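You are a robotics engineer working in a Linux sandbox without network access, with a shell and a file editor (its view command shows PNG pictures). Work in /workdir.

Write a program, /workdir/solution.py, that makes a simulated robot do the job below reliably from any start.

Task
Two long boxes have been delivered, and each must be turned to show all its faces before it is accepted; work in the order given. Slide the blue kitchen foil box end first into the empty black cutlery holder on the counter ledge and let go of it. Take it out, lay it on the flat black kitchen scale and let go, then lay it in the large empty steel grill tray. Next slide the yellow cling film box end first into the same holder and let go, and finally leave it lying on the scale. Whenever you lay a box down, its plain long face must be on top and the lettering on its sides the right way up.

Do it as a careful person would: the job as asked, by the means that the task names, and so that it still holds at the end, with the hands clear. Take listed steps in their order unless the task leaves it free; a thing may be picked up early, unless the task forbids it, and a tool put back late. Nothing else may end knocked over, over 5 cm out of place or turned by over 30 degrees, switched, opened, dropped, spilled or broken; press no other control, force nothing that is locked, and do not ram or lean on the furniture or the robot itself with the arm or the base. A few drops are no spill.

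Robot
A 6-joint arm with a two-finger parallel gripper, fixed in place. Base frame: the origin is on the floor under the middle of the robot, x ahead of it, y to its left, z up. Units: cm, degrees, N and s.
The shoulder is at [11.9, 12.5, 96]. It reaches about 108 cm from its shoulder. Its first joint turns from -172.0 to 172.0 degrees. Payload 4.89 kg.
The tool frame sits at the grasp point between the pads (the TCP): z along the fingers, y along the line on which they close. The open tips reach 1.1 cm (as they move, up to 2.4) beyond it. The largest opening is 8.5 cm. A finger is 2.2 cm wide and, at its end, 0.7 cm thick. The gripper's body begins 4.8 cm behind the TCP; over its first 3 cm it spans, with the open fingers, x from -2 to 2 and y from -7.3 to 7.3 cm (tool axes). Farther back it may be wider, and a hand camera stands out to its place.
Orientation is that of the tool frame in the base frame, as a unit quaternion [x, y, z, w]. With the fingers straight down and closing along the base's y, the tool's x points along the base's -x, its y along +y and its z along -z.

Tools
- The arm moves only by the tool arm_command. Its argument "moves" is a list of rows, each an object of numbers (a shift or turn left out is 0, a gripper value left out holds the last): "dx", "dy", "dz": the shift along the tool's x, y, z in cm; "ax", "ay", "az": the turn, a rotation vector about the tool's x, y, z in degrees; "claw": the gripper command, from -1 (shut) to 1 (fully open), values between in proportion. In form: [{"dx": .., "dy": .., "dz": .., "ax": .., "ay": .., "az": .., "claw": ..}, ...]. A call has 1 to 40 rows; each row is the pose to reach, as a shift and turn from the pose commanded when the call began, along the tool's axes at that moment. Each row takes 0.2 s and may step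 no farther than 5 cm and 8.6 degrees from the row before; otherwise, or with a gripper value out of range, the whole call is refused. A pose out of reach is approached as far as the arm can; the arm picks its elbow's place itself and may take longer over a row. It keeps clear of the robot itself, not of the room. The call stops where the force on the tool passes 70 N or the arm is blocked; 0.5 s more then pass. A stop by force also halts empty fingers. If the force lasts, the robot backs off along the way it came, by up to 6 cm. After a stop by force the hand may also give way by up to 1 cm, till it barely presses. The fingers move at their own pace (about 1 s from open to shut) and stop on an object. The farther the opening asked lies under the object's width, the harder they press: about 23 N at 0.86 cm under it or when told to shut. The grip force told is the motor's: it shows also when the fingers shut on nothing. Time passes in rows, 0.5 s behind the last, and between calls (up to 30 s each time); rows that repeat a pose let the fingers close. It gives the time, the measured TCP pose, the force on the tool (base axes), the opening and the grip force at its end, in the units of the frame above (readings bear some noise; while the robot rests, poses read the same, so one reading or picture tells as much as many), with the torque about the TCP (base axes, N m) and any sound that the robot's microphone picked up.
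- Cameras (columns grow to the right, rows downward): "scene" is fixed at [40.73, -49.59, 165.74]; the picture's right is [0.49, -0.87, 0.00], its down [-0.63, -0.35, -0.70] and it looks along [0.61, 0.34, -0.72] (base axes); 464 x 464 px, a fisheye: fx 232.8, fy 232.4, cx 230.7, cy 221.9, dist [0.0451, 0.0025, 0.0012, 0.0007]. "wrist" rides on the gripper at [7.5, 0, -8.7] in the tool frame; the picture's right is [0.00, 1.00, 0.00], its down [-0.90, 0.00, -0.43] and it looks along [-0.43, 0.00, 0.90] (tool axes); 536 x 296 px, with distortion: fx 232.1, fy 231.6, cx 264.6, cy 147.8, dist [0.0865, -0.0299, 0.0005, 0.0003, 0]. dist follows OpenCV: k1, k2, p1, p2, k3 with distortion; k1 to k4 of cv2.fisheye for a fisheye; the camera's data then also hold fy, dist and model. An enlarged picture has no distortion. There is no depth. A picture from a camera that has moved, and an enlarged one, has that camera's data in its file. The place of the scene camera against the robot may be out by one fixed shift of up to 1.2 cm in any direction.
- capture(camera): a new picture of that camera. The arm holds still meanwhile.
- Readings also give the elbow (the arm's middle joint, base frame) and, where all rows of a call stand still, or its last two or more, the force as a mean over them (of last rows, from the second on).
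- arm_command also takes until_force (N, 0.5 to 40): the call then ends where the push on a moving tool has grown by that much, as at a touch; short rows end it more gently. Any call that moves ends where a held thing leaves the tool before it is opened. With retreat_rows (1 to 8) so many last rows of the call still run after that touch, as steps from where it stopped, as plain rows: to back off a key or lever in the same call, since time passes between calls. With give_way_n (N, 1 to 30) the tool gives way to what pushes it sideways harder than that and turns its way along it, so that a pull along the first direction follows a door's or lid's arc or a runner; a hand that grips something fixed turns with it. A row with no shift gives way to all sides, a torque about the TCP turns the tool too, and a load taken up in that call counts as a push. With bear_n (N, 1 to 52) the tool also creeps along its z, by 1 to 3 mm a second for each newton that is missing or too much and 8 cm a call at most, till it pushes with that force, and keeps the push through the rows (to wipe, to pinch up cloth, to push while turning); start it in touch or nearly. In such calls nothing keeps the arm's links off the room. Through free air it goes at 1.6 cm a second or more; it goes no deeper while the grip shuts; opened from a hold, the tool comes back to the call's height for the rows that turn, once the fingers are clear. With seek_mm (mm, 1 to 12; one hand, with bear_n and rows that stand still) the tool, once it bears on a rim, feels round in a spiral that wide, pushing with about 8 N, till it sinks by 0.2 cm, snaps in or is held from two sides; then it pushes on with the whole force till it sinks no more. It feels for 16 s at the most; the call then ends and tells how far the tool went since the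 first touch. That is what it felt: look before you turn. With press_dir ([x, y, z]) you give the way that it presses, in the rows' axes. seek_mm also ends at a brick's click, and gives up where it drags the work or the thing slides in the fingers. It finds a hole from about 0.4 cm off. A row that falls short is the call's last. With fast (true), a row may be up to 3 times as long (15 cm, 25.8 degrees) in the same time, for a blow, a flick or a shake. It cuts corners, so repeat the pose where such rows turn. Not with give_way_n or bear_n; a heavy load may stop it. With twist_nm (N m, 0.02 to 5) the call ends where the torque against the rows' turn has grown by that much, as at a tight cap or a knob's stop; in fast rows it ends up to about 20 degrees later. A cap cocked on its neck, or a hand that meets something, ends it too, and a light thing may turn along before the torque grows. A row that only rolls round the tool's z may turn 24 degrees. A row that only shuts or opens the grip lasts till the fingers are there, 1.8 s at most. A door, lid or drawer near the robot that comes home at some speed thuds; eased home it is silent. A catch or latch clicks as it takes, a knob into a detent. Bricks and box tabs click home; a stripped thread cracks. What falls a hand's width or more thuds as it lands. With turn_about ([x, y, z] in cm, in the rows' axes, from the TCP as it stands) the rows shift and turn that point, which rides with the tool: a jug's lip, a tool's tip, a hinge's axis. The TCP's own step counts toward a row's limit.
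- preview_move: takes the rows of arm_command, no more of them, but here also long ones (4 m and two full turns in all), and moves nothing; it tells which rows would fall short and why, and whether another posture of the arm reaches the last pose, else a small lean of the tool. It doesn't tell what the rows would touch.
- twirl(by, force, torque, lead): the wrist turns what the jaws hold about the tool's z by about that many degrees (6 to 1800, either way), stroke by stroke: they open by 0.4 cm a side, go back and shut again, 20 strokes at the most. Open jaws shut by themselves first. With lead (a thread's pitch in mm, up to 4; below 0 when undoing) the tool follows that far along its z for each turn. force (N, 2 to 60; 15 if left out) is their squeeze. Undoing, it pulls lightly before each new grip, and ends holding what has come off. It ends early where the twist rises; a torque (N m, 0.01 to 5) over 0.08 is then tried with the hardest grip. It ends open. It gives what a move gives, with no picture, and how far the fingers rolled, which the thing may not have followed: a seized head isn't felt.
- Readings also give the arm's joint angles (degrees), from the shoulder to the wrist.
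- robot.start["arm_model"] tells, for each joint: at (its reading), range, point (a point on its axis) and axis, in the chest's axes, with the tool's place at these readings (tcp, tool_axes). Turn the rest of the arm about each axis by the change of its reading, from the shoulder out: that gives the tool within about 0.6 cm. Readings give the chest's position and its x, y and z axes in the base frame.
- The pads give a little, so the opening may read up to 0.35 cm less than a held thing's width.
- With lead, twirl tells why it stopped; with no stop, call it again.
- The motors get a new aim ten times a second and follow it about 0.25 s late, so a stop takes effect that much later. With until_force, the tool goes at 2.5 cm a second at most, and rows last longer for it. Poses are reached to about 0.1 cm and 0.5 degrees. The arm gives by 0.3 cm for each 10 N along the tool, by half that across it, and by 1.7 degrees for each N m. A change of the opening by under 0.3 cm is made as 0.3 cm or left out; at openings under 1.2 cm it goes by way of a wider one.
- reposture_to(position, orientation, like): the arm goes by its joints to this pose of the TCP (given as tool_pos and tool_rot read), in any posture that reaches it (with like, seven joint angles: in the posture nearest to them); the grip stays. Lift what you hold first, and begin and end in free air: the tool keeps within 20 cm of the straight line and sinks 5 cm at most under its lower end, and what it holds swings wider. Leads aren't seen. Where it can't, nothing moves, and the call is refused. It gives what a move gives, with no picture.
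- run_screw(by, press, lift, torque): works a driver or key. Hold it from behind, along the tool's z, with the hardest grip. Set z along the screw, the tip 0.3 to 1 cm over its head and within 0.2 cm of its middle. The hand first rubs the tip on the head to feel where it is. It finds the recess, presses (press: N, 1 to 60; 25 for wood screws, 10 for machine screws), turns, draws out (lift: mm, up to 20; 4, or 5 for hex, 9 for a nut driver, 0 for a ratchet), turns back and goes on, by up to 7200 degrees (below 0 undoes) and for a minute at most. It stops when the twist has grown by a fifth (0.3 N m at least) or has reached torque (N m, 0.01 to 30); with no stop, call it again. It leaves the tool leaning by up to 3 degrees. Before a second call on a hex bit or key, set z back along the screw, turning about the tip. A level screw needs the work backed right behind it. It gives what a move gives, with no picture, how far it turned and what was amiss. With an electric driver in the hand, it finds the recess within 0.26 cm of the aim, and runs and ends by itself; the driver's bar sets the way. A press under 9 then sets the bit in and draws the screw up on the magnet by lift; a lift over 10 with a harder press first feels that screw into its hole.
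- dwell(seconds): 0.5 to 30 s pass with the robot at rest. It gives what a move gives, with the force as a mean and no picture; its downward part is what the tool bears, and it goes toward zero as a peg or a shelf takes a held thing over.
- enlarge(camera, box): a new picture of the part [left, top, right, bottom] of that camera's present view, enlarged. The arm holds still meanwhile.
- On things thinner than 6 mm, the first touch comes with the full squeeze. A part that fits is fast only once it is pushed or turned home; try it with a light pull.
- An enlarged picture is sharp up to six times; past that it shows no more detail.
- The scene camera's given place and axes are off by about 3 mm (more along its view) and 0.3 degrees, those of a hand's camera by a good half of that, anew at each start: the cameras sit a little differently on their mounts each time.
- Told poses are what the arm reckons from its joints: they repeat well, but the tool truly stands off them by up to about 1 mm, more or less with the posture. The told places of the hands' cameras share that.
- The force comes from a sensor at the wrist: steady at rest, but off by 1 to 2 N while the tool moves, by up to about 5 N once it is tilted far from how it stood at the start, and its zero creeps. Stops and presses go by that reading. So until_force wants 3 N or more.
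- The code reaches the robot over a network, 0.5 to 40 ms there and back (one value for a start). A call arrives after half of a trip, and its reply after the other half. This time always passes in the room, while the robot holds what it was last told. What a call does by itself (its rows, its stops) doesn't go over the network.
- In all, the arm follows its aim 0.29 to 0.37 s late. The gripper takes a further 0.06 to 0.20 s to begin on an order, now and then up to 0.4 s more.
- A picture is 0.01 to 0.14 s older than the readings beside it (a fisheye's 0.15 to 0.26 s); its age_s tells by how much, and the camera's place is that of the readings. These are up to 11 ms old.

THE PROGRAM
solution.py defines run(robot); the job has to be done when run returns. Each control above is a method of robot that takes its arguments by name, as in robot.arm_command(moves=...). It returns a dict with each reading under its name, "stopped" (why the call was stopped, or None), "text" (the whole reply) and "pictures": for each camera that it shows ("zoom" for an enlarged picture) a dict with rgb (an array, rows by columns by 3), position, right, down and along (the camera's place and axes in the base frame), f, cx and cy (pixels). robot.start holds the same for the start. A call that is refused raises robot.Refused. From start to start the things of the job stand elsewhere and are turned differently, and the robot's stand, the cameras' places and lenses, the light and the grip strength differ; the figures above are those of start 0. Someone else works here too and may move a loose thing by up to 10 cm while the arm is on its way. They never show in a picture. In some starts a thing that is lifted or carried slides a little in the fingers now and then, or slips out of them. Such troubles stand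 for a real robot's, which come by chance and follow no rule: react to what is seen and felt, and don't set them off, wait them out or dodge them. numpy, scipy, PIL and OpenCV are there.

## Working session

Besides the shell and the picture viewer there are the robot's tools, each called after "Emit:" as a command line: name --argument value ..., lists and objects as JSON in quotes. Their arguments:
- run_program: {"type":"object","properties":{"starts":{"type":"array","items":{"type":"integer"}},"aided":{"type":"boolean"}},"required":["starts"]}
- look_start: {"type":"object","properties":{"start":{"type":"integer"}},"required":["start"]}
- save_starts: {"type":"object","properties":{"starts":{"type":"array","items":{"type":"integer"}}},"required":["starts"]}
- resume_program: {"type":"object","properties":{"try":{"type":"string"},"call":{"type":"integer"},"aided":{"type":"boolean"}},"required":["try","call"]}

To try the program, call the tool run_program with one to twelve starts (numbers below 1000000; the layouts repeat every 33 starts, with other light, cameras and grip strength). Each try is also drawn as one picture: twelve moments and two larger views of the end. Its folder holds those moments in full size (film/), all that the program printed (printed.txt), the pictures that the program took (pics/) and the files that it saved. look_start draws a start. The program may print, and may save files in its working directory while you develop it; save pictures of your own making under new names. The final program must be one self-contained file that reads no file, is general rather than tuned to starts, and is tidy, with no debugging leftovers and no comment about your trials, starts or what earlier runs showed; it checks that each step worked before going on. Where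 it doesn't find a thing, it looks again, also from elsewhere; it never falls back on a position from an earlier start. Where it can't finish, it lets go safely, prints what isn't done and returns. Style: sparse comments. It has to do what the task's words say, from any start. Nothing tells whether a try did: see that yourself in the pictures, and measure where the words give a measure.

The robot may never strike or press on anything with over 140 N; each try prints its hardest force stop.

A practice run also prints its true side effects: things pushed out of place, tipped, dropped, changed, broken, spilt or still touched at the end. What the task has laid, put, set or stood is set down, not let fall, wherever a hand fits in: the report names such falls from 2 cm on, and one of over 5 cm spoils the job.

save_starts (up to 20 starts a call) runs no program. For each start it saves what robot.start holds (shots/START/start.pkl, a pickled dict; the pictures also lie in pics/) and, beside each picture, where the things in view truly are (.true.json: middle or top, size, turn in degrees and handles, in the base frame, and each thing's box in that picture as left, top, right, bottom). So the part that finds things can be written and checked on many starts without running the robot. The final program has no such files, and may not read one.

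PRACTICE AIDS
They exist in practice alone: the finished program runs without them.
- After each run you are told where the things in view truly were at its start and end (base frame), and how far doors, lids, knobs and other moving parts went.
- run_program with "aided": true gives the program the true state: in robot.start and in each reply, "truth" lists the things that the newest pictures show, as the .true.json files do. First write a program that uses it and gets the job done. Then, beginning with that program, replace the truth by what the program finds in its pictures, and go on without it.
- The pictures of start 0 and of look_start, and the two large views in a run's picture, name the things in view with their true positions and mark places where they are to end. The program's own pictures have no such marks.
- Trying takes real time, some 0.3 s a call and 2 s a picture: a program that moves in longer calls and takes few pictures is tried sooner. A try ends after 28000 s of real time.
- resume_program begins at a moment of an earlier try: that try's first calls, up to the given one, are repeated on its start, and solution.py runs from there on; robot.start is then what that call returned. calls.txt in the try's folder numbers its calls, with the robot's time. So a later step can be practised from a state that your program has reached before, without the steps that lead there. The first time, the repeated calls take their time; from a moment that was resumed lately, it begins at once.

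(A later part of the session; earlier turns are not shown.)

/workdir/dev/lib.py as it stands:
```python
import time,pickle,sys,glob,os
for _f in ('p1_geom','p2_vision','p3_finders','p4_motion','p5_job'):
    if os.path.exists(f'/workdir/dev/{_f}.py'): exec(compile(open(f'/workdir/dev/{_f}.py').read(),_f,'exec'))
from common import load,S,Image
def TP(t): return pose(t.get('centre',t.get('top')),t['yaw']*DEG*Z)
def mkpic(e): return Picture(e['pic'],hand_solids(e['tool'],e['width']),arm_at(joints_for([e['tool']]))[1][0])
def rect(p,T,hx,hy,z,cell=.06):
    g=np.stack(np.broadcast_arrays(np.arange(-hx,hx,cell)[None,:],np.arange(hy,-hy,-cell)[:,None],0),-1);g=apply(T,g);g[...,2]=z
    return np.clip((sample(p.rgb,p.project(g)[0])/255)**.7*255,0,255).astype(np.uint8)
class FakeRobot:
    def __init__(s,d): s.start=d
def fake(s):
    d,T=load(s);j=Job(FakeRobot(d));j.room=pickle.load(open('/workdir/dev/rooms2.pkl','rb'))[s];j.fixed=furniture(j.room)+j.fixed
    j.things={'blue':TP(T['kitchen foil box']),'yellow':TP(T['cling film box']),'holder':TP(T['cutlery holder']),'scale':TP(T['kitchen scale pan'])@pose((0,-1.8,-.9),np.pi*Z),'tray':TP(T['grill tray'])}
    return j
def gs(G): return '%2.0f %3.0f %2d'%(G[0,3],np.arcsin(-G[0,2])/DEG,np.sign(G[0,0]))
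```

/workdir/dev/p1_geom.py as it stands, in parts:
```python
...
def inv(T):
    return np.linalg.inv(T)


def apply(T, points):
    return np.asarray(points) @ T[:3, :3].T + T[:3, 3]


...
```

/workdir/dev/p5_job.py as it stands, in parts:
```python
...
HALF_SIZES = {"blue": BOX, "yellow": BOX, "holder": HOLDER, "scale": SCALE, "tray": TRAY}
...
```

Emit:
run_program --starts '[71,73,74,81,84,85,92,98,89,82,86,93]' --aided true

```text
start 71: the program ran to its end; ended at 660 s after 284 calls; force stops 0; side effects: none; picture: runs/016_start71/film.png
truly, at the start (base frame, cm): kitchen foil box middle [40.4, 7.3, 93.0], turned 92.0 degrees; cutlery holder middle [76.2, 22.2, 122.5], turned -170.0 degrees; kitchen scale pan top [49.7, -28.2, 91.8], turned -178.0 degrees; grill tray middle [56.2, -58.8, 91.2], turned -93.0 degrees; cling film box middle [60.8, -0.5, 93.0], turned -34.0 degrees
truly, at the end (base frame, cm): kitchen foil box middle [48.6, -56.9, 95.1], turned 2.0 degrees; cutlery holder middle [76.2, 22.2, 122.5], turned -170.0 degrees; kitchen scale pan top [49.7, -28.2, 91.8], turned -178.0 degrees; grill tray middle [56.2, -58.8, 91.2], turned -93.0 degrees; cling film box middle [60.8, -0.5, 93.0], turned -34.0 degrees; kitchen scale middle [49.6, -26.4, 90.9], turned -178.0 degrees; order bar 21 key middle [21.0, -83.0, 93.8], slid to -0.0 (shut 0.0, open 0.3); order bar 22 key middle [15.8, -83.2, 93.8], slid to -0.0 (shut 0.0, open 0.3)
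truly, parts that move: top wrapping bench drawer slides from 0 (shut) to 352 (open) mm: 0 at the start, 0 to 0 on the way, 0 at the end; kitchen scale tare button slides from 0 (shut) to 2 (open) mm: -0 at the start, -0 to -0 on the way, -0 at the end; order bar 21 key slides from 0 (shut) to 3 (open) mm: -0 at the start, -0 to -0 on the way, -0 at the end; order bar 22 key slides from 0 (shut) to 3 (open) mm: -0 at the start, -0 to -0 on the way, -0 at the end; order bar 23 key slides from 0 (shut) to 3 (open) mm: -0 at the start, -0 to -0 on the way, -0 at the end
blue box to the tray: the box did not seat at the tray
blue box to the tray: the hand met something on its way to the blue box
blue box to the tray: the hand met something on its way to the blue box
blue box to the tray: the hand met something on its way to the blue box
blue box to the tray: the hand met something on its way to the blue box
blue box to the tray: the hand met something on its way to the blue box
blue box to the tray: the hand met something on its way to the blue box
blue box to the tray: the hand met something on its way to the blue box
blue box to the tray: the hand met something on its way to the blue box
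blue box to the tray: the hand met something on its way to the blue box
blue box to the tray: the hand met something on its way to the blue box
blue box to the tray: the hand met something on its way to the blue box
blue box to the tray: the hand met something on its way to the blue box
Giving up: too many setbacks. Not done: blue box to the tray, yellow box to the holder, yellow box to the scale

start 73: the program ran to its end; ended at 464 s after 221 calls; force stops 0; side effects: none; picture: runs/016_start73/film.png
truly, at the start (base frame, cm): kitchen foil box middle [34.1, 13.6, 93.0], turned 95.0 degrees; cutlery holder middle [84.9, 19.1, 122.5], turned 95.0 degrees; kitchen scale pan top [44.9, -21.5, 91.8], turned -175.0 degrees; grill tray middle [61.3, -52.6, 91.2], turned 72.0 degrees; cling film box middle [56.5, 9.4, 93.0], turned 145.0 degrees
truly, at the end (base frame, cm): kitchen foil box middle [61.4, -52.5, 93.4], turned 45.0 degrees; cutlery holder middle [84.9, 19.1, 122.5], turned 95.0 degrees; grill tray middle [61.3, -52.6, 91.2], turned 72.0 degrees; cling film box middle [44.8, -21.7, 94.8], turned 5.0 degrees; dinner plate middle [86.0, -26.6, 120.4], turned -55.0 degrees; dinner plate middle [85.9, -26.4, 119.5], turned -80.0 degrees; dinner plate middle [86.0, -26.4, 118.6], turned -137.0 degrees; dinner plate middle [86.0, -26.4, 117.6], turned -129.0 degrees; dinner plate middle [86.0, -26.4, 116.7], turned 67.0 degrees; dinner plate middle [86.0, -26.5, 115.8], turned -26.0 degrees; kitchen scale middle [44.7, -19.7, 90.9], turned -175.0 degrees
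truly, parts that move: top wrapping bench drawer slides from 0 (shut) to 352 (open) mm: 0 at the start, 0 to 0 on the way, 0 at the end; kitchen scale tare button slides from 0 (shut) to 2 (open) mm: -0 at the start, -0 to -0 on the way, -0 at the end; right pizza warmer door slides from 0 (shut) to 350 (open) mm: 0 at the start, 0 to 0 on the way, 0 at the end; order bar 21 key slides from 0 (shut) to 3 (open) mm: -0 at the start, -0 to -0 on the way, -0 at the end
blue box to the holder: the blue box has moved

start 74: the program ran to its end; ended at 415 s after 207 calls; force stops 0; side effects: none; picture: runs/016_start74/film.png
truly, at the start (base frame, cm): kitchen foil box middle [40.9, 16.8, 93.0], turned 100.0 degrees; cutlery holder middle [79.4, 25.3, 122.5], turned -64.0 degrees; kitchen scale pan top [48.0, -20.5, 91.8], turned -178.0 degrees; grill tray middle [54.2, -61.3, 91.2], turned 159.0 degrees; cling film box middle [55.9, 15.1, 93.0], turned -91.0 degrees
truly, at the end (base frame, cm): kitchen foil box middle [53.7, -61.0, 93.4], turned -48.0 degrees; cutlery holder middle [79.4, 25.3, 122.5], turned -64.0 degrees; kitchen scale pan top [48.0, -20.5, 91.8], turned -178.0 degrees; grill tray middle [54.2, -61.3, 91.2], turned 159.0 degrees; cling film box middle [47.2, -20.6, 94.8], turned -179.0 degrees
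truly, parts that move: top wrapping bench drawer slides from 0 (shut) to 352 (open) mm: 0 at the start, 0 to 0 on the way, 0 at the end; kitchen scale tare button slides from 0 (shut) to 2 (open) mm: -0 at the start, -0 to -0 on the way, -0 at the end; right pizza warmer door slides from 0 (shut) to 350 (open) mm: 0 at the start, 0 to 0 on the way, 0 at the end; order bar 21 key slides from 0 (shut) to 3 (open) mm: -0 at the start, -0 to -0 on the way, -0 at the end; order bar 22 key slides from 0 (shut) to 3 (open) mm: -0 at the start, -0 to -0 on the way, -0 at the end; order bar 23 key slides from 0 (shut) to 3 (open) mm: -0 at the start, -0 to -0 on the way, -0 at the end

start 81: the program ran to its end; ended at 419 s after 205 calls; force stops 0; side effects: none; picture: runs/016_start81/film.png
truly, at the start (base frame, cm): kitchen foil box middle [36.3, 13.4, 93.0], turned -83.0 degrees; cutlery holder middle [80.6, 20.7, 122.5], turned 96.0 degrees; kitchen scale pan top [46.6, -27.6, 91.8], turned -174.0 degrees; grill tray middle [60.8, -66.3, 91.2], turned 7.0 degrees; cling film box middle [53.7, 8.2, 93.0], turned 62.0 degrees
truly, at the end (base frame, cm): kitchen foil box middle [60.6, -66.0, 93.4], turned -21.0 degrees; cutlery holder middle [80.6, 20.7, 122.5], turned 96.0 degrees; grill tray middle [60.8, -66.3, 91.2], turned 7.0 degrees; cling film box middle [46.5, -27.5, 94.8], turned -174.0 degrees; kitchen scale middle [46.4, -25.8, 90.9], turned -174.0 degrees; dinner plate middle [82.9, -24.8, 119.5], turned -78.0 degrees; dinner plate middle [83.0, -24.9, 120.4], turned -54.0 degrees; dinner plate middle [83.0, -24.7, 118.6], turned -135.0 degrees; dinner plate middle [83.0, -24.8, 117.6], turned -127.0 degrees; dinner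 plate middle [83.0, -24.8, 116.7], turned 68.0 degrees; dinner plate middle [83.0, -24.8, 115.8], turned -25.0 degrees
truly, parts that move: top wrapping bench drawer slides from 0 (shut) to 352 (open) mm: 0 at the start, 0 to 0 on the way, 0 at the end; kitchen scale tare button slides from 0 (shut) to 2 (open) mm: -0 at the start, -0 to -0 on the way, -0 at the end; order bar 21 key slides from 0 (shut) to 3 (open) mm: -0 at the start, -0 to -0 on the way, -0 at the end

start 84: the program ran to its end; ended at 472 s after 219 calls; force stops 0; side effects: none; picture: runs/016_start84/film.png
truly, at the start (base frame, cm): kitchen foil box middle [35.5, 12.5, 93.0], turned 87.0 degrees; cutlery holder middle [69.1, 19.9, 122.5], turned 40.0 degrees; kitchen scale pan top [38.0, -23.3, 91.8], turned -179.0 degrees; grill tray middle [57.2, -61.3, 91.2], turned -173.0 degrees; cling film box middle [52.7, 10.3, 93.0], turned -126.0 degrees
truly, at the end (base frame, cm): kitchen foil box middle [56.6, -60.8, 93.4], turned 161.0 degrees; cutlery holder middle [69.1, 19.9, 122.5], turned 40.0 degrees; kitchen scale pan top [38.0, -23.3, 91.8], turned -179.0 degrees; grill tray middle [57.2, -61.3, 91.2], turned -173.0 degrees; cling film box middle [37.8, -22.8, 94.8], turned 1.0 degrees; dinner plate middle [80.9, -30.8, 120.4], turned -59.0 degrees; dinner plate middle [80.8, -30.6, 119.5], turned -83.0 degrees; dinner plate middle [80.9, -30.6, 118.6], turned -140.0 degrees; dinner plate middle [80.9, -30.6, 117.6], turned -132.0 degrees; dinner plate middle [80.9, -30.6, 116.7], turned 63.0 degrees; dinner plate middle [80.9, -30.7, 115.8], turned -30.0 degrees; kitchen scale middle [37.9, -21.5, 90.9], turned -179.0 degrees; dinner plate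 middle [80.4, -6.1, 120.4], turned 130.0 degrees
truly, parts that move: top wrapping bench drawer slides from 0 (shut) to 352 (open) mm: 0 at the start, 0 to 0 on the way, 0 at the end; kitchen scale tare button slides from 0 (shut) to 2 (open) mm: -0 at the start, -0 to -0 on the way, -0 at the end; order bar 21 key slides from 0 (shut) to 3 (open) mm: -0 at the start, -0 to -0 on the way, -0 at the end
yellow box to the holder: the yellow box has moved

start 85: the program ran to its end; ended at 472 s after 227 calls; force stops 0; side effects: none; picture: runs/016_start85/film.png
truly, at the start (base frame, cm): kitchen foil box middle [28.8, -28.2, 93.0], turned -128.0 degrees; cutlery holder middle [70.2, -45.1, 122.5], turned -150.0 degrees; kitchen scale pan top [21.1, -57.7, 91.8], turned 135.0 degrees; grill tray middle [0.5, -89.4, 91.2], turned 22.0 degrees; cling film box middle [50.3, -40.1, 93.0], turned -78.0 degrees
truly, at the end (base frame, cm): kitchen foil box middle [-1.5, -83.7, 93.4], turned 22.0 degrees; cutlery holder middle [70.2, -45.2, 122.5], turned -150.0 degrees; grill tray middle [0.5, -89.4, 91.2], turned 22.0 degrees; cling film box middle [20.9, -57.5, 94.8], turned 134.0 degrees; dinner plate middle [36.6, -85.3, 120.4], turned -105.0 degrees; dinner plate middle [36.6, -85.2, 119.5], turned -130.0 degrees; dinner plate middle [36.7, -85.2, 118.6], turned 173.0 degrees; dinner plate middle [36.7, -85.2, 117.6], turned -179.0 degrees; dinner plate middle [36.7, -85.2, 116.7], turned 17.0 degrees; dinner plate middle [36.6, -85.3, 115.8], turned -76.0 degrees; kitchen scale middle [22.3, -56.4, 90.9], turned 135.0 degrees
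truly, parts that move: kitchen scale tare button slides from 0 (shut) to 2 (open) mm: -0 at the start, -0 to -0 on the way, -0 at the end; top wrapping bench drawer slides from 0 (shut) to 352 (open) mm: 0 at the start, 0 to 0 on the way, 0 at the end
blue box to the holder: the blue box has moved

start 92: the program ran to its end; ended at 451 s after 214 calls; force stops 0; side effects: none; picture: runs/016_start92/film.png
truly, at the start (base frame, cm): kitchen foil box middle [32.4, 3.2, 93.0], turned 86.0 degrees; cutlery holder middle [72.3, 9.3, 122.5], turned 145.0 degrees; kitchen scale pan top [37.7, -33.1, 91.8], turned 176.0 degrees; grill tray middle [46.3, -79.0, 91.2], turned 4.0 degrees; cling film box middle [56.6, 6.1, 93.0], turned 157.0 degrees
truly, at the end (base frame, cm): kitchen foil box middle [46.0, -78.7, 93.4], turned 157.0 degrees; cutlery holder middle [72.3, 9.3, 122.5], turned 145.0 degrees; grill tray middle [46.3, -79.0, 91.2], turned 4.0 degrees; cling film box middle [37.5, -32.8, 94.8], turned -5.0 degrees; dinner plate middle [77.6, -44.5, 120.4], turned -64.0 degrees; dinner plate middle [77.5, -44.4, 119.5], turned -89.0 degrees; dinner plate middle [77.6, -44.3, 118.6], turned -146.0 degrees; dinner plate middle [77.6, -44.4, 117.6], turned -138.0 degrees; dinner plate middle [77.6, -44.4, 116.7], turned 58.0 degrees; dinner plate middle [77.6, -44.4, 115.8], turned -35.0 degrees
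truly, parts that move: top wrapping bench drawer slides from 0 (shut) to 352 (open) mm: 0 at the start, 0 to 0 on the way, 0 at the end; kitchen scale tare button slides from 0 (shut) to 2 (open) mm: -0 at the start, -0 to -0 on the way, -0 at the end; order bar 21 key slides from 0 (shut) to 3 (open) mm: -0 at the start, -0 to -0 on the way, -0 at the end; order bar 22 key slides from 0 (shut) to 3 (open) mm: -0 at the start, -0 to -0 on the way, -0 at the end

start 98: the program ran to its end; ended at 432 s after 206 calls; force stops 0; side effects: none; picture: runs/016_start98/film.png
truly, at the start (base frame, cm): kitchen foil box middle [36.4, -4.3, 93.0], turned -86.0 degrees; cutlery holder middle [76.8, 11.3, 122.5], turned -109.0 degrees; kitchen scale pan top [46.2, -39.5, 91.8], turned 179.0 degrees; grill tray middle [51.1, -71.9, 91.2], turned 29.0 degrees; cling film box middle [55.6, -4.2, 93.0], turned 97.0 degrees
truly, at the end (base frame, cm): kitchen foil box middle [51.1, -72.0, 93.4], turned 55.0 degrees; cutlery holder middle [76.8, 11.3, 122.5], turned -109.0 degrees; kitchen scale pan top [46.2, -39.5, 91.8], turned 179.0 degrees; grill tray middle [51.1, -71.9, 91.2], turned 29.0 degrees; cling film box middle [46.0, -39.6, 94.8], turned -1.0 degrees; kitchen scale middle [46.3, -37.7, 90.9], turned 179.0 degrees
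truly, parts that move: top wrapping bench drawer slides from 0 (shut) to 352 (open) mm: 0 at the start, 0 to 0 on the way, 0 at the end; kitchen scale tare button slides from 0 (shut) to 2 (open) mm: -0 at the start, -0 to -0 on the way, -0 at the end; order bar 21 key slides from 0 (shut) to 3 (open) mm: -0 at the start, -0 to -0 on the way, -0 at the end; order bar 22 key slides from 0 (shut) to 3 (open) mm: -0 at the start, -0 to -0 on the way, -0 at the end; order bar 23 key slides from 0 (shut) to 3 (open) mm: -0 at the start, -0 to -0 on the way, -0 at the end

start 89: the program ran to its end; ended at 493 s after 236 calls; force stops 0; side effects: none; picture: runs/016_start89/film.png
truly, at the start (base frame, cm): kitchen foil box middle [51.6, 24.7, 93.0], turned 177.0 degrees; cutlery holder middle [75.5, 33.6, 122.5], turned -2.0 degrees; kitchen scale pan top [60.2, -18.0, 91.8], turned -178.0 degrees; grill tray middle [54.8, -56.3, 91.2], turned -54.0 degrees; cling film box middle [73.2, 11.3, 93.0], turned -162.0 degrees
truly, at the end (base frame, cm): kitchen foil box middle [54.9, -56.1, 93.4], turned -81.0 degrees; cutlery holder middle [75.5, 33.6, 122.5], turned -2.0 degrees; kitchen scale pan top [60.2, -18.0, 91.8], turned -178.0 degrees; grill tray middle [54.8, -56.3, 91.2], turned -54.0 degrees; cling film box middle [60.3, -18.1, 94.8], turned -178.0 degrees
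truly, parts that move: kitchen scale tare button slides from 0 (shut) to 2 (open) mm: -0 at the start, -0 to -0 on the way, -0 at the end; top wrapping bench drawer slides from 0 (shut) to 352 (open) mm: 0 at the start, 0 to 0 on the way, 0 at the end; right pizza warmer door slides from 0 (shut) to 350 (open) mm: 0 at the start, 0 to 0 on the way, 0 at the end; order bar 21 key slides from 0 (shut) to 3 (open) mm: -0 at the start, -0 to -0 on the way, -0 at the end; order bar 22 key slides from 0 (shut) to 3 (open) mm: -0 at the start, -0 to -0 on the way, -0 at the end; order bar 23 key slides from 0 (shut) to 3 (open) mm: -0 at the start, -0 to -0 on the way, -0 at the end; order bar 24 key slides from 0 (shut) to 3 (open) mm: -0 at the start, -0 to -0 on the way, -0 at the end
blue box to the holder: the blue box has moved

start 82: the program ran to its end; ended at 545 s after 268 calls; force stops 0; side effects: none; picture: runs/016_start82/film.png
truly, at the start (base frame, cm): kitchen foil box middle [43.0, 8.1, 93.0], turned 97.0 degrees; cutlery holder middle [85.4, 14.7, 122.5], turned 97.0 degrees; kitchen scale pan top [55.2, -26.4, 91.8], turned -173.0 degrees; grill tray middle [75.2, -64.7, 91.2], turned 128.0 degrees; cling film box middle [63.8, 9.7, 93.0], turned -141.0 degrees
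truly, at the end (base frame, cm): kitchen foil box middle [75.2, -65.3, 93.4], turned -23.0 degrees; cutlery holder middle [85.4, 14.7, 122.5], turned 97.0 degrees; kitchen scale pan top [55.2, -26.4, 91.8], turned -173.0 degrees; grill tray middle [75.2, -64.7, 91.2], turned 128.0 degrees; cling film box middle [55.2, -26.6, 94.8], turned -173.0 degrees; dinner plate middle [88.3, -30.8, 119.5], turned -77.0 degrees; dinner plate middle [88.4, -30.9, 120.4], turned -53.0 degrees; dinner plate middle [88.4, -30.7, 118.6], turned -135.0 degrees; dinner plate middle [88.4, -30.7, 117.6], turned -127.0 degrees; dinner plate middle [88.4, -30.8, 116.7], turned 69.0 degrees; dinner plate middle [88.4, -30.8, 115.8], turned -24.0 degrees; kitchen scale middle [55.0, -24.7, 90.9], turned -173.0 degrees
truly, parts that move: top wrapping bench drawer slides from 0 (shut) to 352 (open) mm: 0 at the start, 0 to 0 on the way, 0 at the end; kitchen scale tare button slides from 0 (shut) to 2 (open) mm: -0 at the start, -0 to -0 on the way, -0 at the end

start 86: the program ran to its end; ended at 636 s after 322 calls; force stops 1, the hardest at 81 N; side effects: none; picture: runs/016_start86/film.png
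truly, at the start (base frame, cm): kitchen foil box middle [48.3, 16.4, 93.0], turned -42.0 degrees; cutlery holder middle [76.8, 26.9, 122.5], turned 154.0 degrees; kitchen scale pan top [58.8, -20.8, 91.8], turned -175.0 degrees; grill tray middle [74.4, -63.9, 91.2], turned -19.0 degrees; cling film box middle [72.5, 16.5, 93.0], turned 110.0 degrees
truly, at the end (base frame, cm): kitchen foil box middle [74.4, -63.5, 93.4], turned 7.0 degrees; cutlery holder middle [76.8, 26.9, 122.5], turned 154.0 degrees; grill tray middle [74.4, -63.9, 91.2], turned -19.0 degrees; dinner plate middle [89.9, -26.3, 119.5], turned -79.0 degrees; dinner plate middle [90.1, -26.4, 120.4], turned -55.0 degrees; dinner plate middle [90.0, -26.2, 117.6], turned -128.0 degrees; dinner plate middle [90.0, -26.2, 118.6], turned -136.0 degrees; dinner plate middle [90.0, -26.3, 116.7], turned 67.0 degrees; dinner plate middle [90.0, -26.3, 115.8], turned -26.0 degrees
truly, parts that move: kitchen scale tare button slides from 0 (shut) to 2 (open) mm: -0 at the start, -0 to -0 on the way, -0 at the end; top wrapping bench drawer slides from 0 (shut) to 352 (open) mm: 0 at the start, 0 to 0 on the way, 0 at the end
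yellow box to the holder: the box could not be lifted
yellow box to the holder: the arm was stopped on its way
yellow box to the holder: the box could not be lifted

start 93: the program ran to its end; ended at 469 s after 239 calls; force stops 0; side effects: none; picture: runs/016_start93/film.png
truly, at the start (base frame, cm): kitchen foil box middle [55.8, 11.6, 93.0], turned 126.0 degrees; cutlery holder middle [84.7, 12.7, 122.5], turned 86.0 degrees; kitchen scale pan top [63.6, -29.3, 91.8], turned 179.0 degrees; grill tray middle [65.9, -72.1, 91.2], turned 5.0 degrees; cling film box middle [80.6, 7.0, 93.0], turned 68.0 degrees
truly, at the end (base frame, cm): kitchen foil box middle [65.8, -72.0, 93.4], turned 158.0 degrees; cutlery holder middle [84.7, 12.7, 122.5], turned 86.0 degrees; kitchen scale pan top [63.6, -29.3, 91.8], turned 179.0 degrees; grill tray middle [65.9, -72.1, 91.2], turned 5.0 degrees; cling film box middle [63.8, -29.2, 94.8], turned 179.0 degrees
truly, parts that move: top wrapping bench drawer slides from 0 (shut) to 352 (open) mm: 0 at the start, 0 to 0 on the way, 0 at the end; kitchen scale tare button slides from 0 (shut) to 2 (open) mm: -0 at the start, -0 to -0 on the way, -0 at the end; right pizza warmer door slides from 0 (shut) to 350 (open) mm: 0 at the start, 0 to 0 on the way, 0 at the end; order bar 21 key slides from 0 (shut) to 3 (open) mm: -0 at the start, -0 to -0 on the way, -0 at the end; order bar 22 key slides from 0 (shut) to 3 (open) mm: -0 at the start, -0 to -0 on the way, -0 at the end; order bar 23 key slides from 0 (shut) to 3 (open) mm: -0 at the start, -0 to -0 on the way, -0 at the end
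```

```bash
cd /workdir; awk '/DONE blue scale/{f=1} f' runs/016_start71/trace.txt | cut -c1-160 | head -60; echo ======; awk '/DONE blue tray/{f=1} f' runs/016_start86/trace.txt | cut -c1-150 | grep -v "faces" | head -120
```

```text
DONE blue scale [90]
   find tray [92] s0.45 v0.82 err -4.22 15.57 0.05 yaw -85.2 tilt 0/0.0
   find tray [92, 94] s0.47 v1.00 err -4.72 15.67 0.05 yaw -85.2 tilt 0/0.0
  located tray err -4.72 15.67 0.05 yaw -85.2 tilt 0/0.0
   find blue [96] s0.85 v0.73 err -0.09 0.12 0.00 yaw 0.0 tilt 0/0.0
  recheck err 0.00 0.14 0.00 yaw -0.0 tilt 0/0.0
   find blue [98] s0.81 v0.46 err -6.21 0.12 0.00 yaw -0.0 tilt 0/0.0
  recheck err 0.00 0.12 0.00 yaw -0.1 tilt 0/0.0
  grip 5.48 5.85 21.1
  in hand [109] off -0.0 depth 2.26 pitch -0.0 side 1 err 0.07 -0.03 0.01 yaw 0.0 tilt 0/0.0
  balance [ 0.28 -0.3  -5.52] com [-0.74  1.11] err 0.07 -0.03 0.01 yaw 0.0 tilt 0/0.0
 picked blue off 0.0 depth 2.30 pitch -0.0 side 1 t=712
  in hand [116] off -0.0 depth 2.26 pitch -0.0 side 1 err 0.08 -0.05 -0.04 yaw -0.0 tilt 29/4.5
   find tray [116] s0.36 v0.33 err -19.01 8.66 0.05 yaw 47.3 tilt 0/0.0
  located tray err -4.72 15.67 0.05 yaw -85.2 tilt 0/0.0
  in hand [118] off -0.0 depth 2.26 pitch -0.0 side 1 err 0.08 -0.13 -0.04 yaw 0.2 tilt 0/-0.5
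     [121] [51.13, -46.29, 95.95] [0.3, -0.5, -4.8] 5.85 21.0 stopped in row 7: the force on the tool changed by as much as was aske []
     [122] [51.15, -46.29, 95.68] [-0.1, -0.5, -3.2] 5.85 20.8 stopped in row 6: the force on the tool changed by as much as was aske []
  lower True 1.54
  in hand [123] off 0.0 depth 2.35 pitch 4.3 side 1 err 0.21 -0.05 0.11 yaw -0.3 tilt 5/4.5
  !! put the box did not seat at the tray
  in hand [126] off -0.7 depth 2.35 pitch 4.3 side 1 err 0.87 -0.05 0.12 yaw 0.4 tilt 30/8.1
   find tray [126] s0.42 v0.49 err -5.81 29.08 0.05 yaw -88.5 tilt 0/0.0
  in hand [128] off -0.7 depth 2.35 pitch 4.3 side 1 err 0.92 -0.07 0.05 yaw 0.5 tilt 30/8.2
   find tray [126, 128] s0.45 v0.69 err -5.07 28.04 0.05 yaw -87.0 tilt 0/0.0
  located tray err -5.07 28.04 0.05 yaw -87.0 tilt 0/0.0
  in hand [130] off -0.7 depth 2.35 pitch 4.3 side 1 err 0.90 -0.01 0.09 yaw 0.2 tilt 1/0.3
     [133] [48.54, -56.88, 95.86] [0.0, -0.4, -4.5] 5.85 20.7 stopped in row 5: the force on the tool changed by as much as was aske []
     [134] [48.56, -56.91, 95.84] [0.0, -1.1, -2.8] 5.85 20.5 stopped in row 5: the force on the tool changed by as much as was aske []
  lower True 2.19
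  in hand [135] off -0.8 depth 2.34 pitch -1.9 side 1 err 0.76 0.00 0.08 yaw -0.5 tilt 6/-6.4
 put counter yaw 0
   find blue [140] s0.57 v1.00 err 0.53 -1.08 -2.10 yaw 2.5 tilt 6/0.0
   find blue [140, 142] s0.39 v1.97 err 0.47 -1.11 -2.10 yaw 3.0 tilt 6/0.0
  faces [0. 0. 0. 0.] up 1.0
  located blue err 0.47 -1.11 -2.10 yaw 3.0 tilt 6/0.0
 plan_slide (array([ 0. , -0. ,  0.7]), array([ 0.,  0., -1.]), array([-0.4,  5. ,  0. ]), True)
   find blue [144] s0.68 v0.73 err 1.04 -0.22 -2.10 yaw 0.3 tilt 6/0.0
  recheck err 0.48 -0.25 -2.10 yaw 0.7 tilt 6/0.0
   find blue [146] s0.54 v0.46 err 6.41 -0.65 -2.10 yaw 1.6 tilt 6/0.0
  recheck err 0.48 -0.65 -2.10 yaw 1.1 tilt 6/0.0
     [147] [48.84, -57.41, 94.0] [0.2, 0.5, 1.7] 8.52 0.8 stopped in row 21: the force on the tool changed by as much as was ask []
  !! slide the hand met something on its way to the blue box
   find blue [152] s0.59 v1.00 err 0.43 0.21 -2.10 yaw -0.3 tilt 6/0.0
   find blue [152, 154] s0.42 v2.00 err 0.35 0.05 -2.10 yaw -0.6 tilt 6/0.0
  faces [ 1. -1. -1. -1.] up 1.0
  located blue err 0.35 0.05 -2.10 yaw -0.6 tilt 6/0.0
 plan_slide (array([ 0. , -0. ,  0.7]), array([ 0.,  0., -1.]), array([-0.1,  5. ,  0. ]), True)
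   find blue [156] s0.68 v0.73 err 0.80 -0.37 -2.10 yaw 0.9 tilt 6/0.0
  recheck err 0.34 -0.34 -2.10 yaw 0.8 tilt 6/0.0
   find blue [158] s0.54 v0.46 err -1.66 -0.63 -2.10 yaw 1.3 tilt 6/0.0
  recheck err 0.34 -0.60 -2.10 yaw 1.0 tilt 6/0.0
     [159] [48.93, -57.44, 94.05] [-0.3, -0.4, 1.3] 8.52 0.4 stopped in row 20: the force on the tool changed by as much as was ask []
  !! slide the hand met something on its way to the blue box
   find blue [164] s0.59 v1.00 err 0.50 0.19 -2.10 yaw -0.3 tilt 6/0.0
   find blue [164, 166] s0.43 v2.00 err 0.39 0.00 -2.10 yaw -0.6 tilt 6/0.0
  faces [ 1. -1. -1. -1.] up 1.0
  located blue err 0.39 0.00 -2.10 yaw -0.6 tilt 6/0.0
 plan_slide (array([0. , 0. , 0.7]), array([ 0.,  0., -1.]), array([-0.1,  5. ,  0. ]), True)
   find blue [168] s0.67 v0.72 err 0.90 -0.35 -2.10 yaw 0.8 tilt 6/0.0
======
DONE blue tray [146]
   find yellow [148] s0.79 v0.97 err 0.43 -0.27 0.00 yaw 0.1 tilt 0/0.0
   find yellow [148, 150] s0.77 v1.97 err 0.33 -0.31 0.00 yaw 0.2 tilt 0/0.0
  located yellow err 0.33 -0.31 0.00 yaw 0.2 tilt 0/0.0
 plan_slide (array([-0. , -5.8,  3.5]), array([-0.  , -0.87, -0.5 ]), array([-13.6,  -5. ,   0. ]), False)
   find yellow [152] s0.78 v0.54 err 0.58 -1.00 0.00 yaw 0.3 tilt 0/0.0
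  recheck err 0.33 -0.78 0.00 yaw 0.2 tilt 0/0.0
   find yellow [154] s0.81 v0.34 err -1.95 -2.40 0.00 yaw -0.5 tilt 0/0.0
  recheck err 0.34 -1.76 0.00 yaw -0.1 tilt 0/0.0
 slid yellow
   find yellow [161] s0.83 v1.00 err 0.05 0.00 0.00 yaw 0.3 tilt 0/0.0
   find yellow [161, 163] s0.82 v2.00 err 0.12 -0.03 0.00 yaw 0.0 tilt 0/0.0
  located yellow err 0.12 -0.03 0.00 yaw 0.0 tilt 0/0.0
   find yellow [165] s0.77 v0.46 err -1.54 0.02 0.00 yaw -0.1 tilt 0/0.0
  recheck err 0.12 0.02 0.00 yaw -0.2 tilt 0/0.0
   find yellow [167] s0.72 v0.42 err -6.98 -0.00 0.00 yaw -0.2 tilt 0/0.0
  recheck err 0.12 -0.01 0.00 yaw -0.1 tilt 0/0.0
  grip 5.11 5.64 25.6
     [181] [61.43, 13.61, 98.94] [-0.4, -0.7, -0.4] 5.16 0.0 stopped in row 8: the held thing left the tool; the commanded pose is  []
  !! pick the box could not be lifted
   find yellow [186] s0.83 v0.96 err 0.07 -0.12 0.00 yaw 0.1 tilt 0/0.0
   find yellow [186, 188] s0.82 v1.96 err 0.26 -0.12 0.00 yaw -0.1 tilt 0/0.0
  located yellow err 0.26 -0.12 0.00 yaw -0.1 tilt 0/0.0
   find yellow [192] s0.74 v0.46 err 7.03 -0.04 0.00 yaw 0.1 tilt 0/0.0
  recheck err 0.26 -0.04 0.00 yaw 0.2 tilt 0/0.0
   find yellow [194] s0.68 v0.42 err -3.34 0.02 0.00 yaw 0.6 tilt 0/0.0
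  recheck err 0.26 0.00 0.00 yaw 0.2 tilt 0/0.0
  grip 5.11 5.68 25.7
  in hand [205] off 1.0 depth 1.99 pitch 19.9 side -1 err 0.22 -0.05 -0.03 yaw 0.2 tilt 0/-0.1
  balance [ 0.   -0.56 -5.78] com [ 0.46 -0.43] err 0.22 -0.05 -0.03 yaw 0.2 tilt 0/-0.1
 picked yellow off 1.0 depth 2.02 pitch 20.0 side -1 t=1349
     [211] [57.86, 18.48, 123.63] [-0.1, -0.1, 0.2] 5.12 0.0 stopped in row 13: the held thing left the tool; the commanded pose is ['heard: thud']
  !! locate the arm was stopped on its way
   find yellow [215] s0.86 v0.89 err 0.17 -0.12 0.00 yaw -0.5 tilt 0/0.0
   find yellow [215, 217] s0.83 v1.88 err 0.28 -0.14 0.00 yaw -0.5 tilt 0/0.0
  located yellow err 0.28 -0.14 0.00 yaw -0.5 tilt 0/0.0
   find yellow [223] s0.89 v0.77 err 0.62 -0.05 0.00 yaw -0.2 tilt 0/0.0
  recheck err 0.28 -0.05 0.00 yaw 0.0 tilt 0/0.0
   find yellow [225] s0.90 v0.77 err 0.79 -0.04 0.00 yaw -0.2 tilt 0/0.0
  recheck err 0.28 -0.04 0.00 yaw 0.1 tilt 0/0.0
  grip 5.11 5.64 25.7
     [235] [64.29, 11.24, 99.53] [-0.4, -0.1, -0.7] 5.08 0.0 stopped in row 8: the held thing left the tool; the commanded pose is  []
  !! pick the box could not be lifted
     [238] [62.81, 9.51, 103.04] [-1.0, 0.7, -0.6] 8.2 0.7 stopped in row 8: the force on the tool passed its limit at 81 N (the  []
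   find yellow [240] s0.90 v1.00 err 0.28 -0.11 0.00 yaw 0.2 tilt 0/0.0
   find yellow [240, 242] s0.83 v2.00 err 0.24 -0.18 0.00 yaw 0.3 tilt 0/0.0
  located yellow err 0.24 -0.18 0.00 yaw 0.3 tilt 0/0.0
   find yellow [244] s0.89 v0.77 err 0.82 -0.03 0.00 yaw 0.3 tilt 0/0.0
  recheck err 0.24 -0.03 0.00 yaw 0.4 tilt 0/0.0
   find yellow [246] s0.89 v0.77 err 0.82 -0.03 0.00 yaw 0.3 tilt 0/0.0
  recheck err 0.24 -0.02 0.00 yaw 0.4 tilt 0/0.0
  grip 5.11 5.64 25.1
  in hand [257] off -1.0 depth 1.85 pitch -25.3 side -1 err 0.18 -0.03 0.04 yaw 0.5 tilt 0/-0.1
  balance [-0.48  0.06 -5.72] com [ 1.09 -1.16] err 0.18 -0.03 0.04 yaw 0.5 tilt 0/-0.1
 picked yellow off -1.0 depth 1.85 pitch -25.0 side -1 t=1627
  in hand [264] off -1.0 depth 1.35 pitch -26.4 side -1 err 0.23 0.06 -0.13 yaw 0.5 tilt 22/-5.5
   find holder [264] s0.51 v0.42 err 0.17 -0.04 0.00 yaw -2.0 tilt 0/0.0
  located holder err -0.03 -0.15 0.00 yaw -0.5 tilt 0/0.0
  in hand [267] off -1.0 depth 0.69 pitch -25.7 side -1 err 0.15 -0.03 -0.06 yaw -9.0 tilt 89/-88.9
     [271] [75.91, 24.89, 133.45] [-0.6, 0.5, -3.0] 5.64 26.0 stopped in row 17: the force on the tool changed by as much as was ask []
  lower True 0.06
 put holder yaw -90
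   find yellow [276] s0.73 v0.60 err 0.00 0.10 -0.37 yaw -64.0 tilt 90/-90.0
   find yellow [276, 278] s0.72 v1.20 err 0.00 0.03 -0.13 yaw -64.0 tilt 90/-90.0
  located yellow err 0.00 0.03 -0.13 yaw -64.0 tilt 90/-90.0
   find holder [280] s0.59 v1.00 err 9.10 1.73 0.00 yaw -16.2 tilt 0/0.0
  located holder err -0.03 -0.15 0.00 yaw -0.5 tilt 0/0.0
DONE yellow holder [280]
   find yellow [282] s0.74 v0.34 err 0.00 -0.05 -0.67 yaw -64.0 tilt 90/-90.0
  recheck err 0.00 0.03 -0.13 yaw -64.0 tilt 90/-90.0
   find yellow [284] s0.70 v0.27 err 0.00 -0.03 -0.70 yaw -64.0 tilt 90/-90.0
  recheck err 0.00 0.03 -0.13 yaw -64.0 tilt 90/-90.0
  grip 5.17 5.68 20.7
  in hand [298] off -1.0 depth 1.69 pitch -8.5 side 1 err 0.02 -0.04 -0.56 yaw 42.1 tilt 90/-88.6
 picked yellow off -1.0 depth 2.30 pitch -10.0 side 1 t=1935
  in hand [301] off -1.1 depth 0.83 pitch -8.8 side 1 err -0.02 -0.06 -0.86 yaw -1.1 tilt 37/-5.1
   find scale [301] s0.58 v0.75 err -0.00 0.15 0.00 yaw 0.0 tilt None/0.0
  located scale err -0.00 0.05 0.00 yaw 0.5 tilt None/0.0
  in hand [303] off -0.9 depth 0.90 pitch -5.7 side 1 err -0.05 -0.11 -0.72 yaw 0.3 tilt 2/3.2
     [306] [59.8, -20.7, 96.11] [-0.5, -1.2, -2.7] 5.68 20.6 stopped in row 20: the force on the tool changed by as much as was ask []
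  lower True -0.79
  in hand [307] off -0.9 depth 1.30 pitch -4.7 side 1 err -0.07 -0.06 -0.37 yaw 0.2 tilt 0/1.3
 put scale yaw 0
   find yellow [312] s0.80 v0.79 err -0.12 -0.11 0.00 yaw 0.1 tilt 0/0.0
   find yellow [312, 314] s0.78 v1.73 err -0.21 -0.03 0.00 yaw 0.7 tilt 0/0.0
  located yellow err -0.21 -0.03 0.00 yaw 0.7 tilt 0/0.0
   find scale [316] s0.52 v0.68 err -0.00 0.05 0.00 yaw 0.0 tilt None/0.0
  located scale err -0.00 0.05 0.00 yaw 0.5 tilt None/0.0
DONE yellow scale [316]
   find blue [318] s0.79 v0.89 err -0.02 0.03 0.00 yaw 0.4 tilt 0/0.0
   find blue [318, 320] s0.74 v1.84 err -0.04 -0.02 0.00 yaw 0.2 tilt 0/0.0
  located blue err -0.04 -0.02 0.00 yaw 0.2 tilt 0/0.0
   find tray [322] s0.64 v0.82 err -0.12 -0.31 0.05 yaw 0.0 tilt 0/0.0
  located tray err -0.11 -0.32 0.05 yaw -0.5 tilt 0/0.0
DONE blue tray [322]
```

View /workdir/runs/016_start71/film.png

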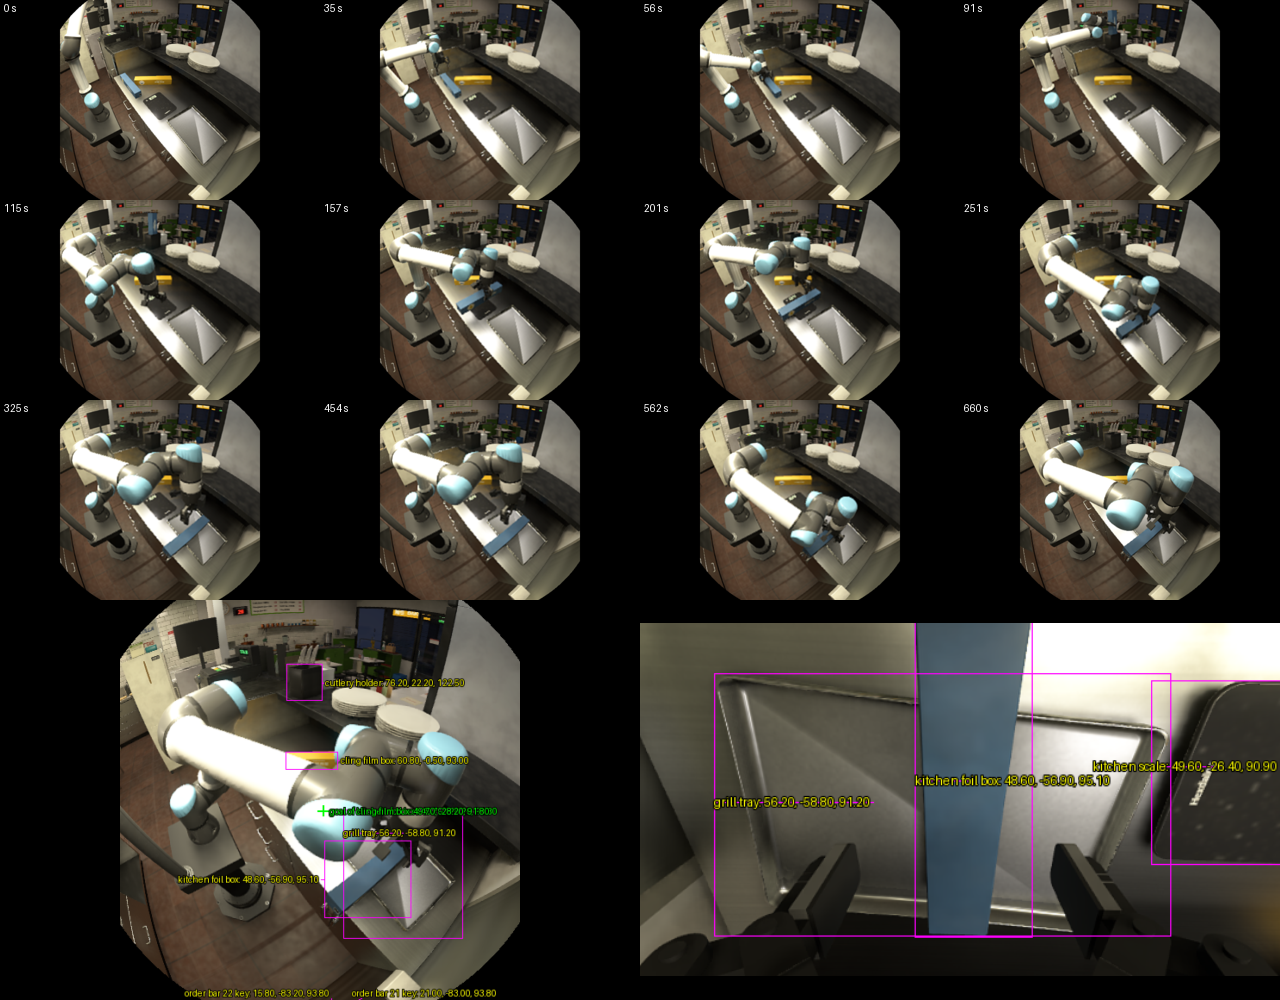

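```bash
cd /workdir/dev; head -6 ../runs/016_start71/trace.txt; cat > ar.py <<'E'
from lib import *
R={k:[] for k in HALF_SIZES}
for s in range(33):
    if s==4: continue
    j=fake(s)
    for k in R: R[k].append((s,*apply(inv(j.room),j.things[k][:3,3])[:2]))
for k,v in R.items():
    v=np.array(v);print(k,'x',np.sort(v[:,1]).round()[[0,1,2,-3,-2,-1]],'y',np.sort(v[:,2]).round()[[0,1,2,-3,-2,-1]], v[np.argsort(v[:,2]),0][-3:])
E
python3 ar.py; sed -n '/^FURNITURE/,/^}/p;/^MAST/,/]$/p' p1_geom.py; grep -n "COUNTER_Z\b.*=\|^BOX\|^TRAY\|^HOLDER\|^SCALE" p1_geom.py; sed -n 233,240p ../runs/016_start86/calls.txt | cut -c1-300
```

```text
   find blue [2, 4, 6] s0.67 v2.07 err -0.04 -0.22 0.00 yaw -0.2 tilt 0/0.0
   find yellow [2, 4, 6] s0.67 v2.59 err -0.18 0.20 0.00 yaw 0.4 tilt 0/0.0
   find scale [2, 4, 6] s0.59 v1.00 err -0.23 -0.05 0.00 yaw 0.0 tilt None/0.0
   find tray [2, 4, 6] s0.45 v0.93 err -5.83 6.42 0.05 yaw -90.0 tilt 0/0.0
room [-32.2 -32.4] 2 cast 0.18
   find holder [8] s0.59 v0.76 err 0.19 -0.43 0.00 yaw 3.0 tilt 0/0.0
blue x [ 2.  4.  4. 15. 16. 18.] y [-32. -32. -30. -16. -16. -15.] [21.  1. 30.]
yellow x [22. 24. 25. 39. 40. 41.] y [-35. -35. -33. -13. -12. -10.] [17. 12.  0.]
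holder x [41. 42. 42. 56. 56. 56.] y [-21. -21. -21. -12. -11.  -9.] [28. 32. 11.]
scale x [10. 11. 11. 25. 26. 26.] y [-64. -64. -63. -50. -49. -49.] [12. 30.  1.]
tray x [13. 15. 17. 34. 34. 36.] y [-107. -105. -105.  -86.  -86.  -82.] [12.  2.  6.]
FURNITURE = {
    "counter": ((0, 65), (-120, 0), (0, 90)),
    "ledge": ((35, 65), (-120, 1), (111, 115)),
    "back panel": ((60, 65), (-120, 0), (90, 111)),
    "warmer": ((4.5, 65), (1.5, 110), (0, 115)),
    "warmer handle": ((0, 5), (0, 14), (80, 97)),
    "plates": ((40.5, 65), (-78.5, -29.5), (115, 121.5)),
    "napkins": ((55.5, 64), (-12.7, 0), (115, 126.5)),
    "straws": ((48, 63), (-3, 14), (115, 139)),
    "till": ((35, 65), (14, 110), (115, 145)),
    "wall": ((-150, 150), (-140, -119.5), (0, 250)),
    "order display": ((-60, 0), (-120, -111), (85, 125)),
    "fridge": ((68, 130), (-120, -55), (0, 210)),
}
MAST = (((-11, -6), (-20, -15), (75, 148)), ((-14, 4), (-27, -10), (147, 161)))


# ---------------------------------------------------------------- geometry

def unit(v):
    return v / (np.linalg.norm(v, axis=-1, keepdims=True) + 1e-12)


def pose(position=(0, 0, 0), rotvec=(0, 0, 0)):
    T = np.eye(4)
    T[:3, :3] = Rotation.from_rotvec(np.array(rotvec, float)).as_matrix()
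    T[:3, 3] = position
    return T


def frame(position, x, z):
    z = unit(np.array(z, float))
    x = unit(x - z * (x @ z))
    T = np.eye(4)
    T[:3, :3] = np.c_[x, np.cross(z, x), z]
20:COUNTER_Z, LEDGE_Z = 90.0, 115.0
21:BOX = np.array([17.0, 3.0, 3.0])
22:HOLDER = np.array([6.75, 5.0, 7.5])
23:SCALE = np.array([8.5, 11.0, 0.9])
24:TRAY = np.array([18.0, 12.0, 1.25])
215:BOX_SPHERES = np.vstack([chain((-14, 0, 0), (14, 0, 0), 11, 3.0)]
233 451.7 s arm_command
234 451.7 s capture
235 453.7 s arm_command
236 455.4 s arm_command
237 456.3 s arm_command
238 458.4 s arm_command
239 462.7 s arm_command
240 462.7 s capture
```

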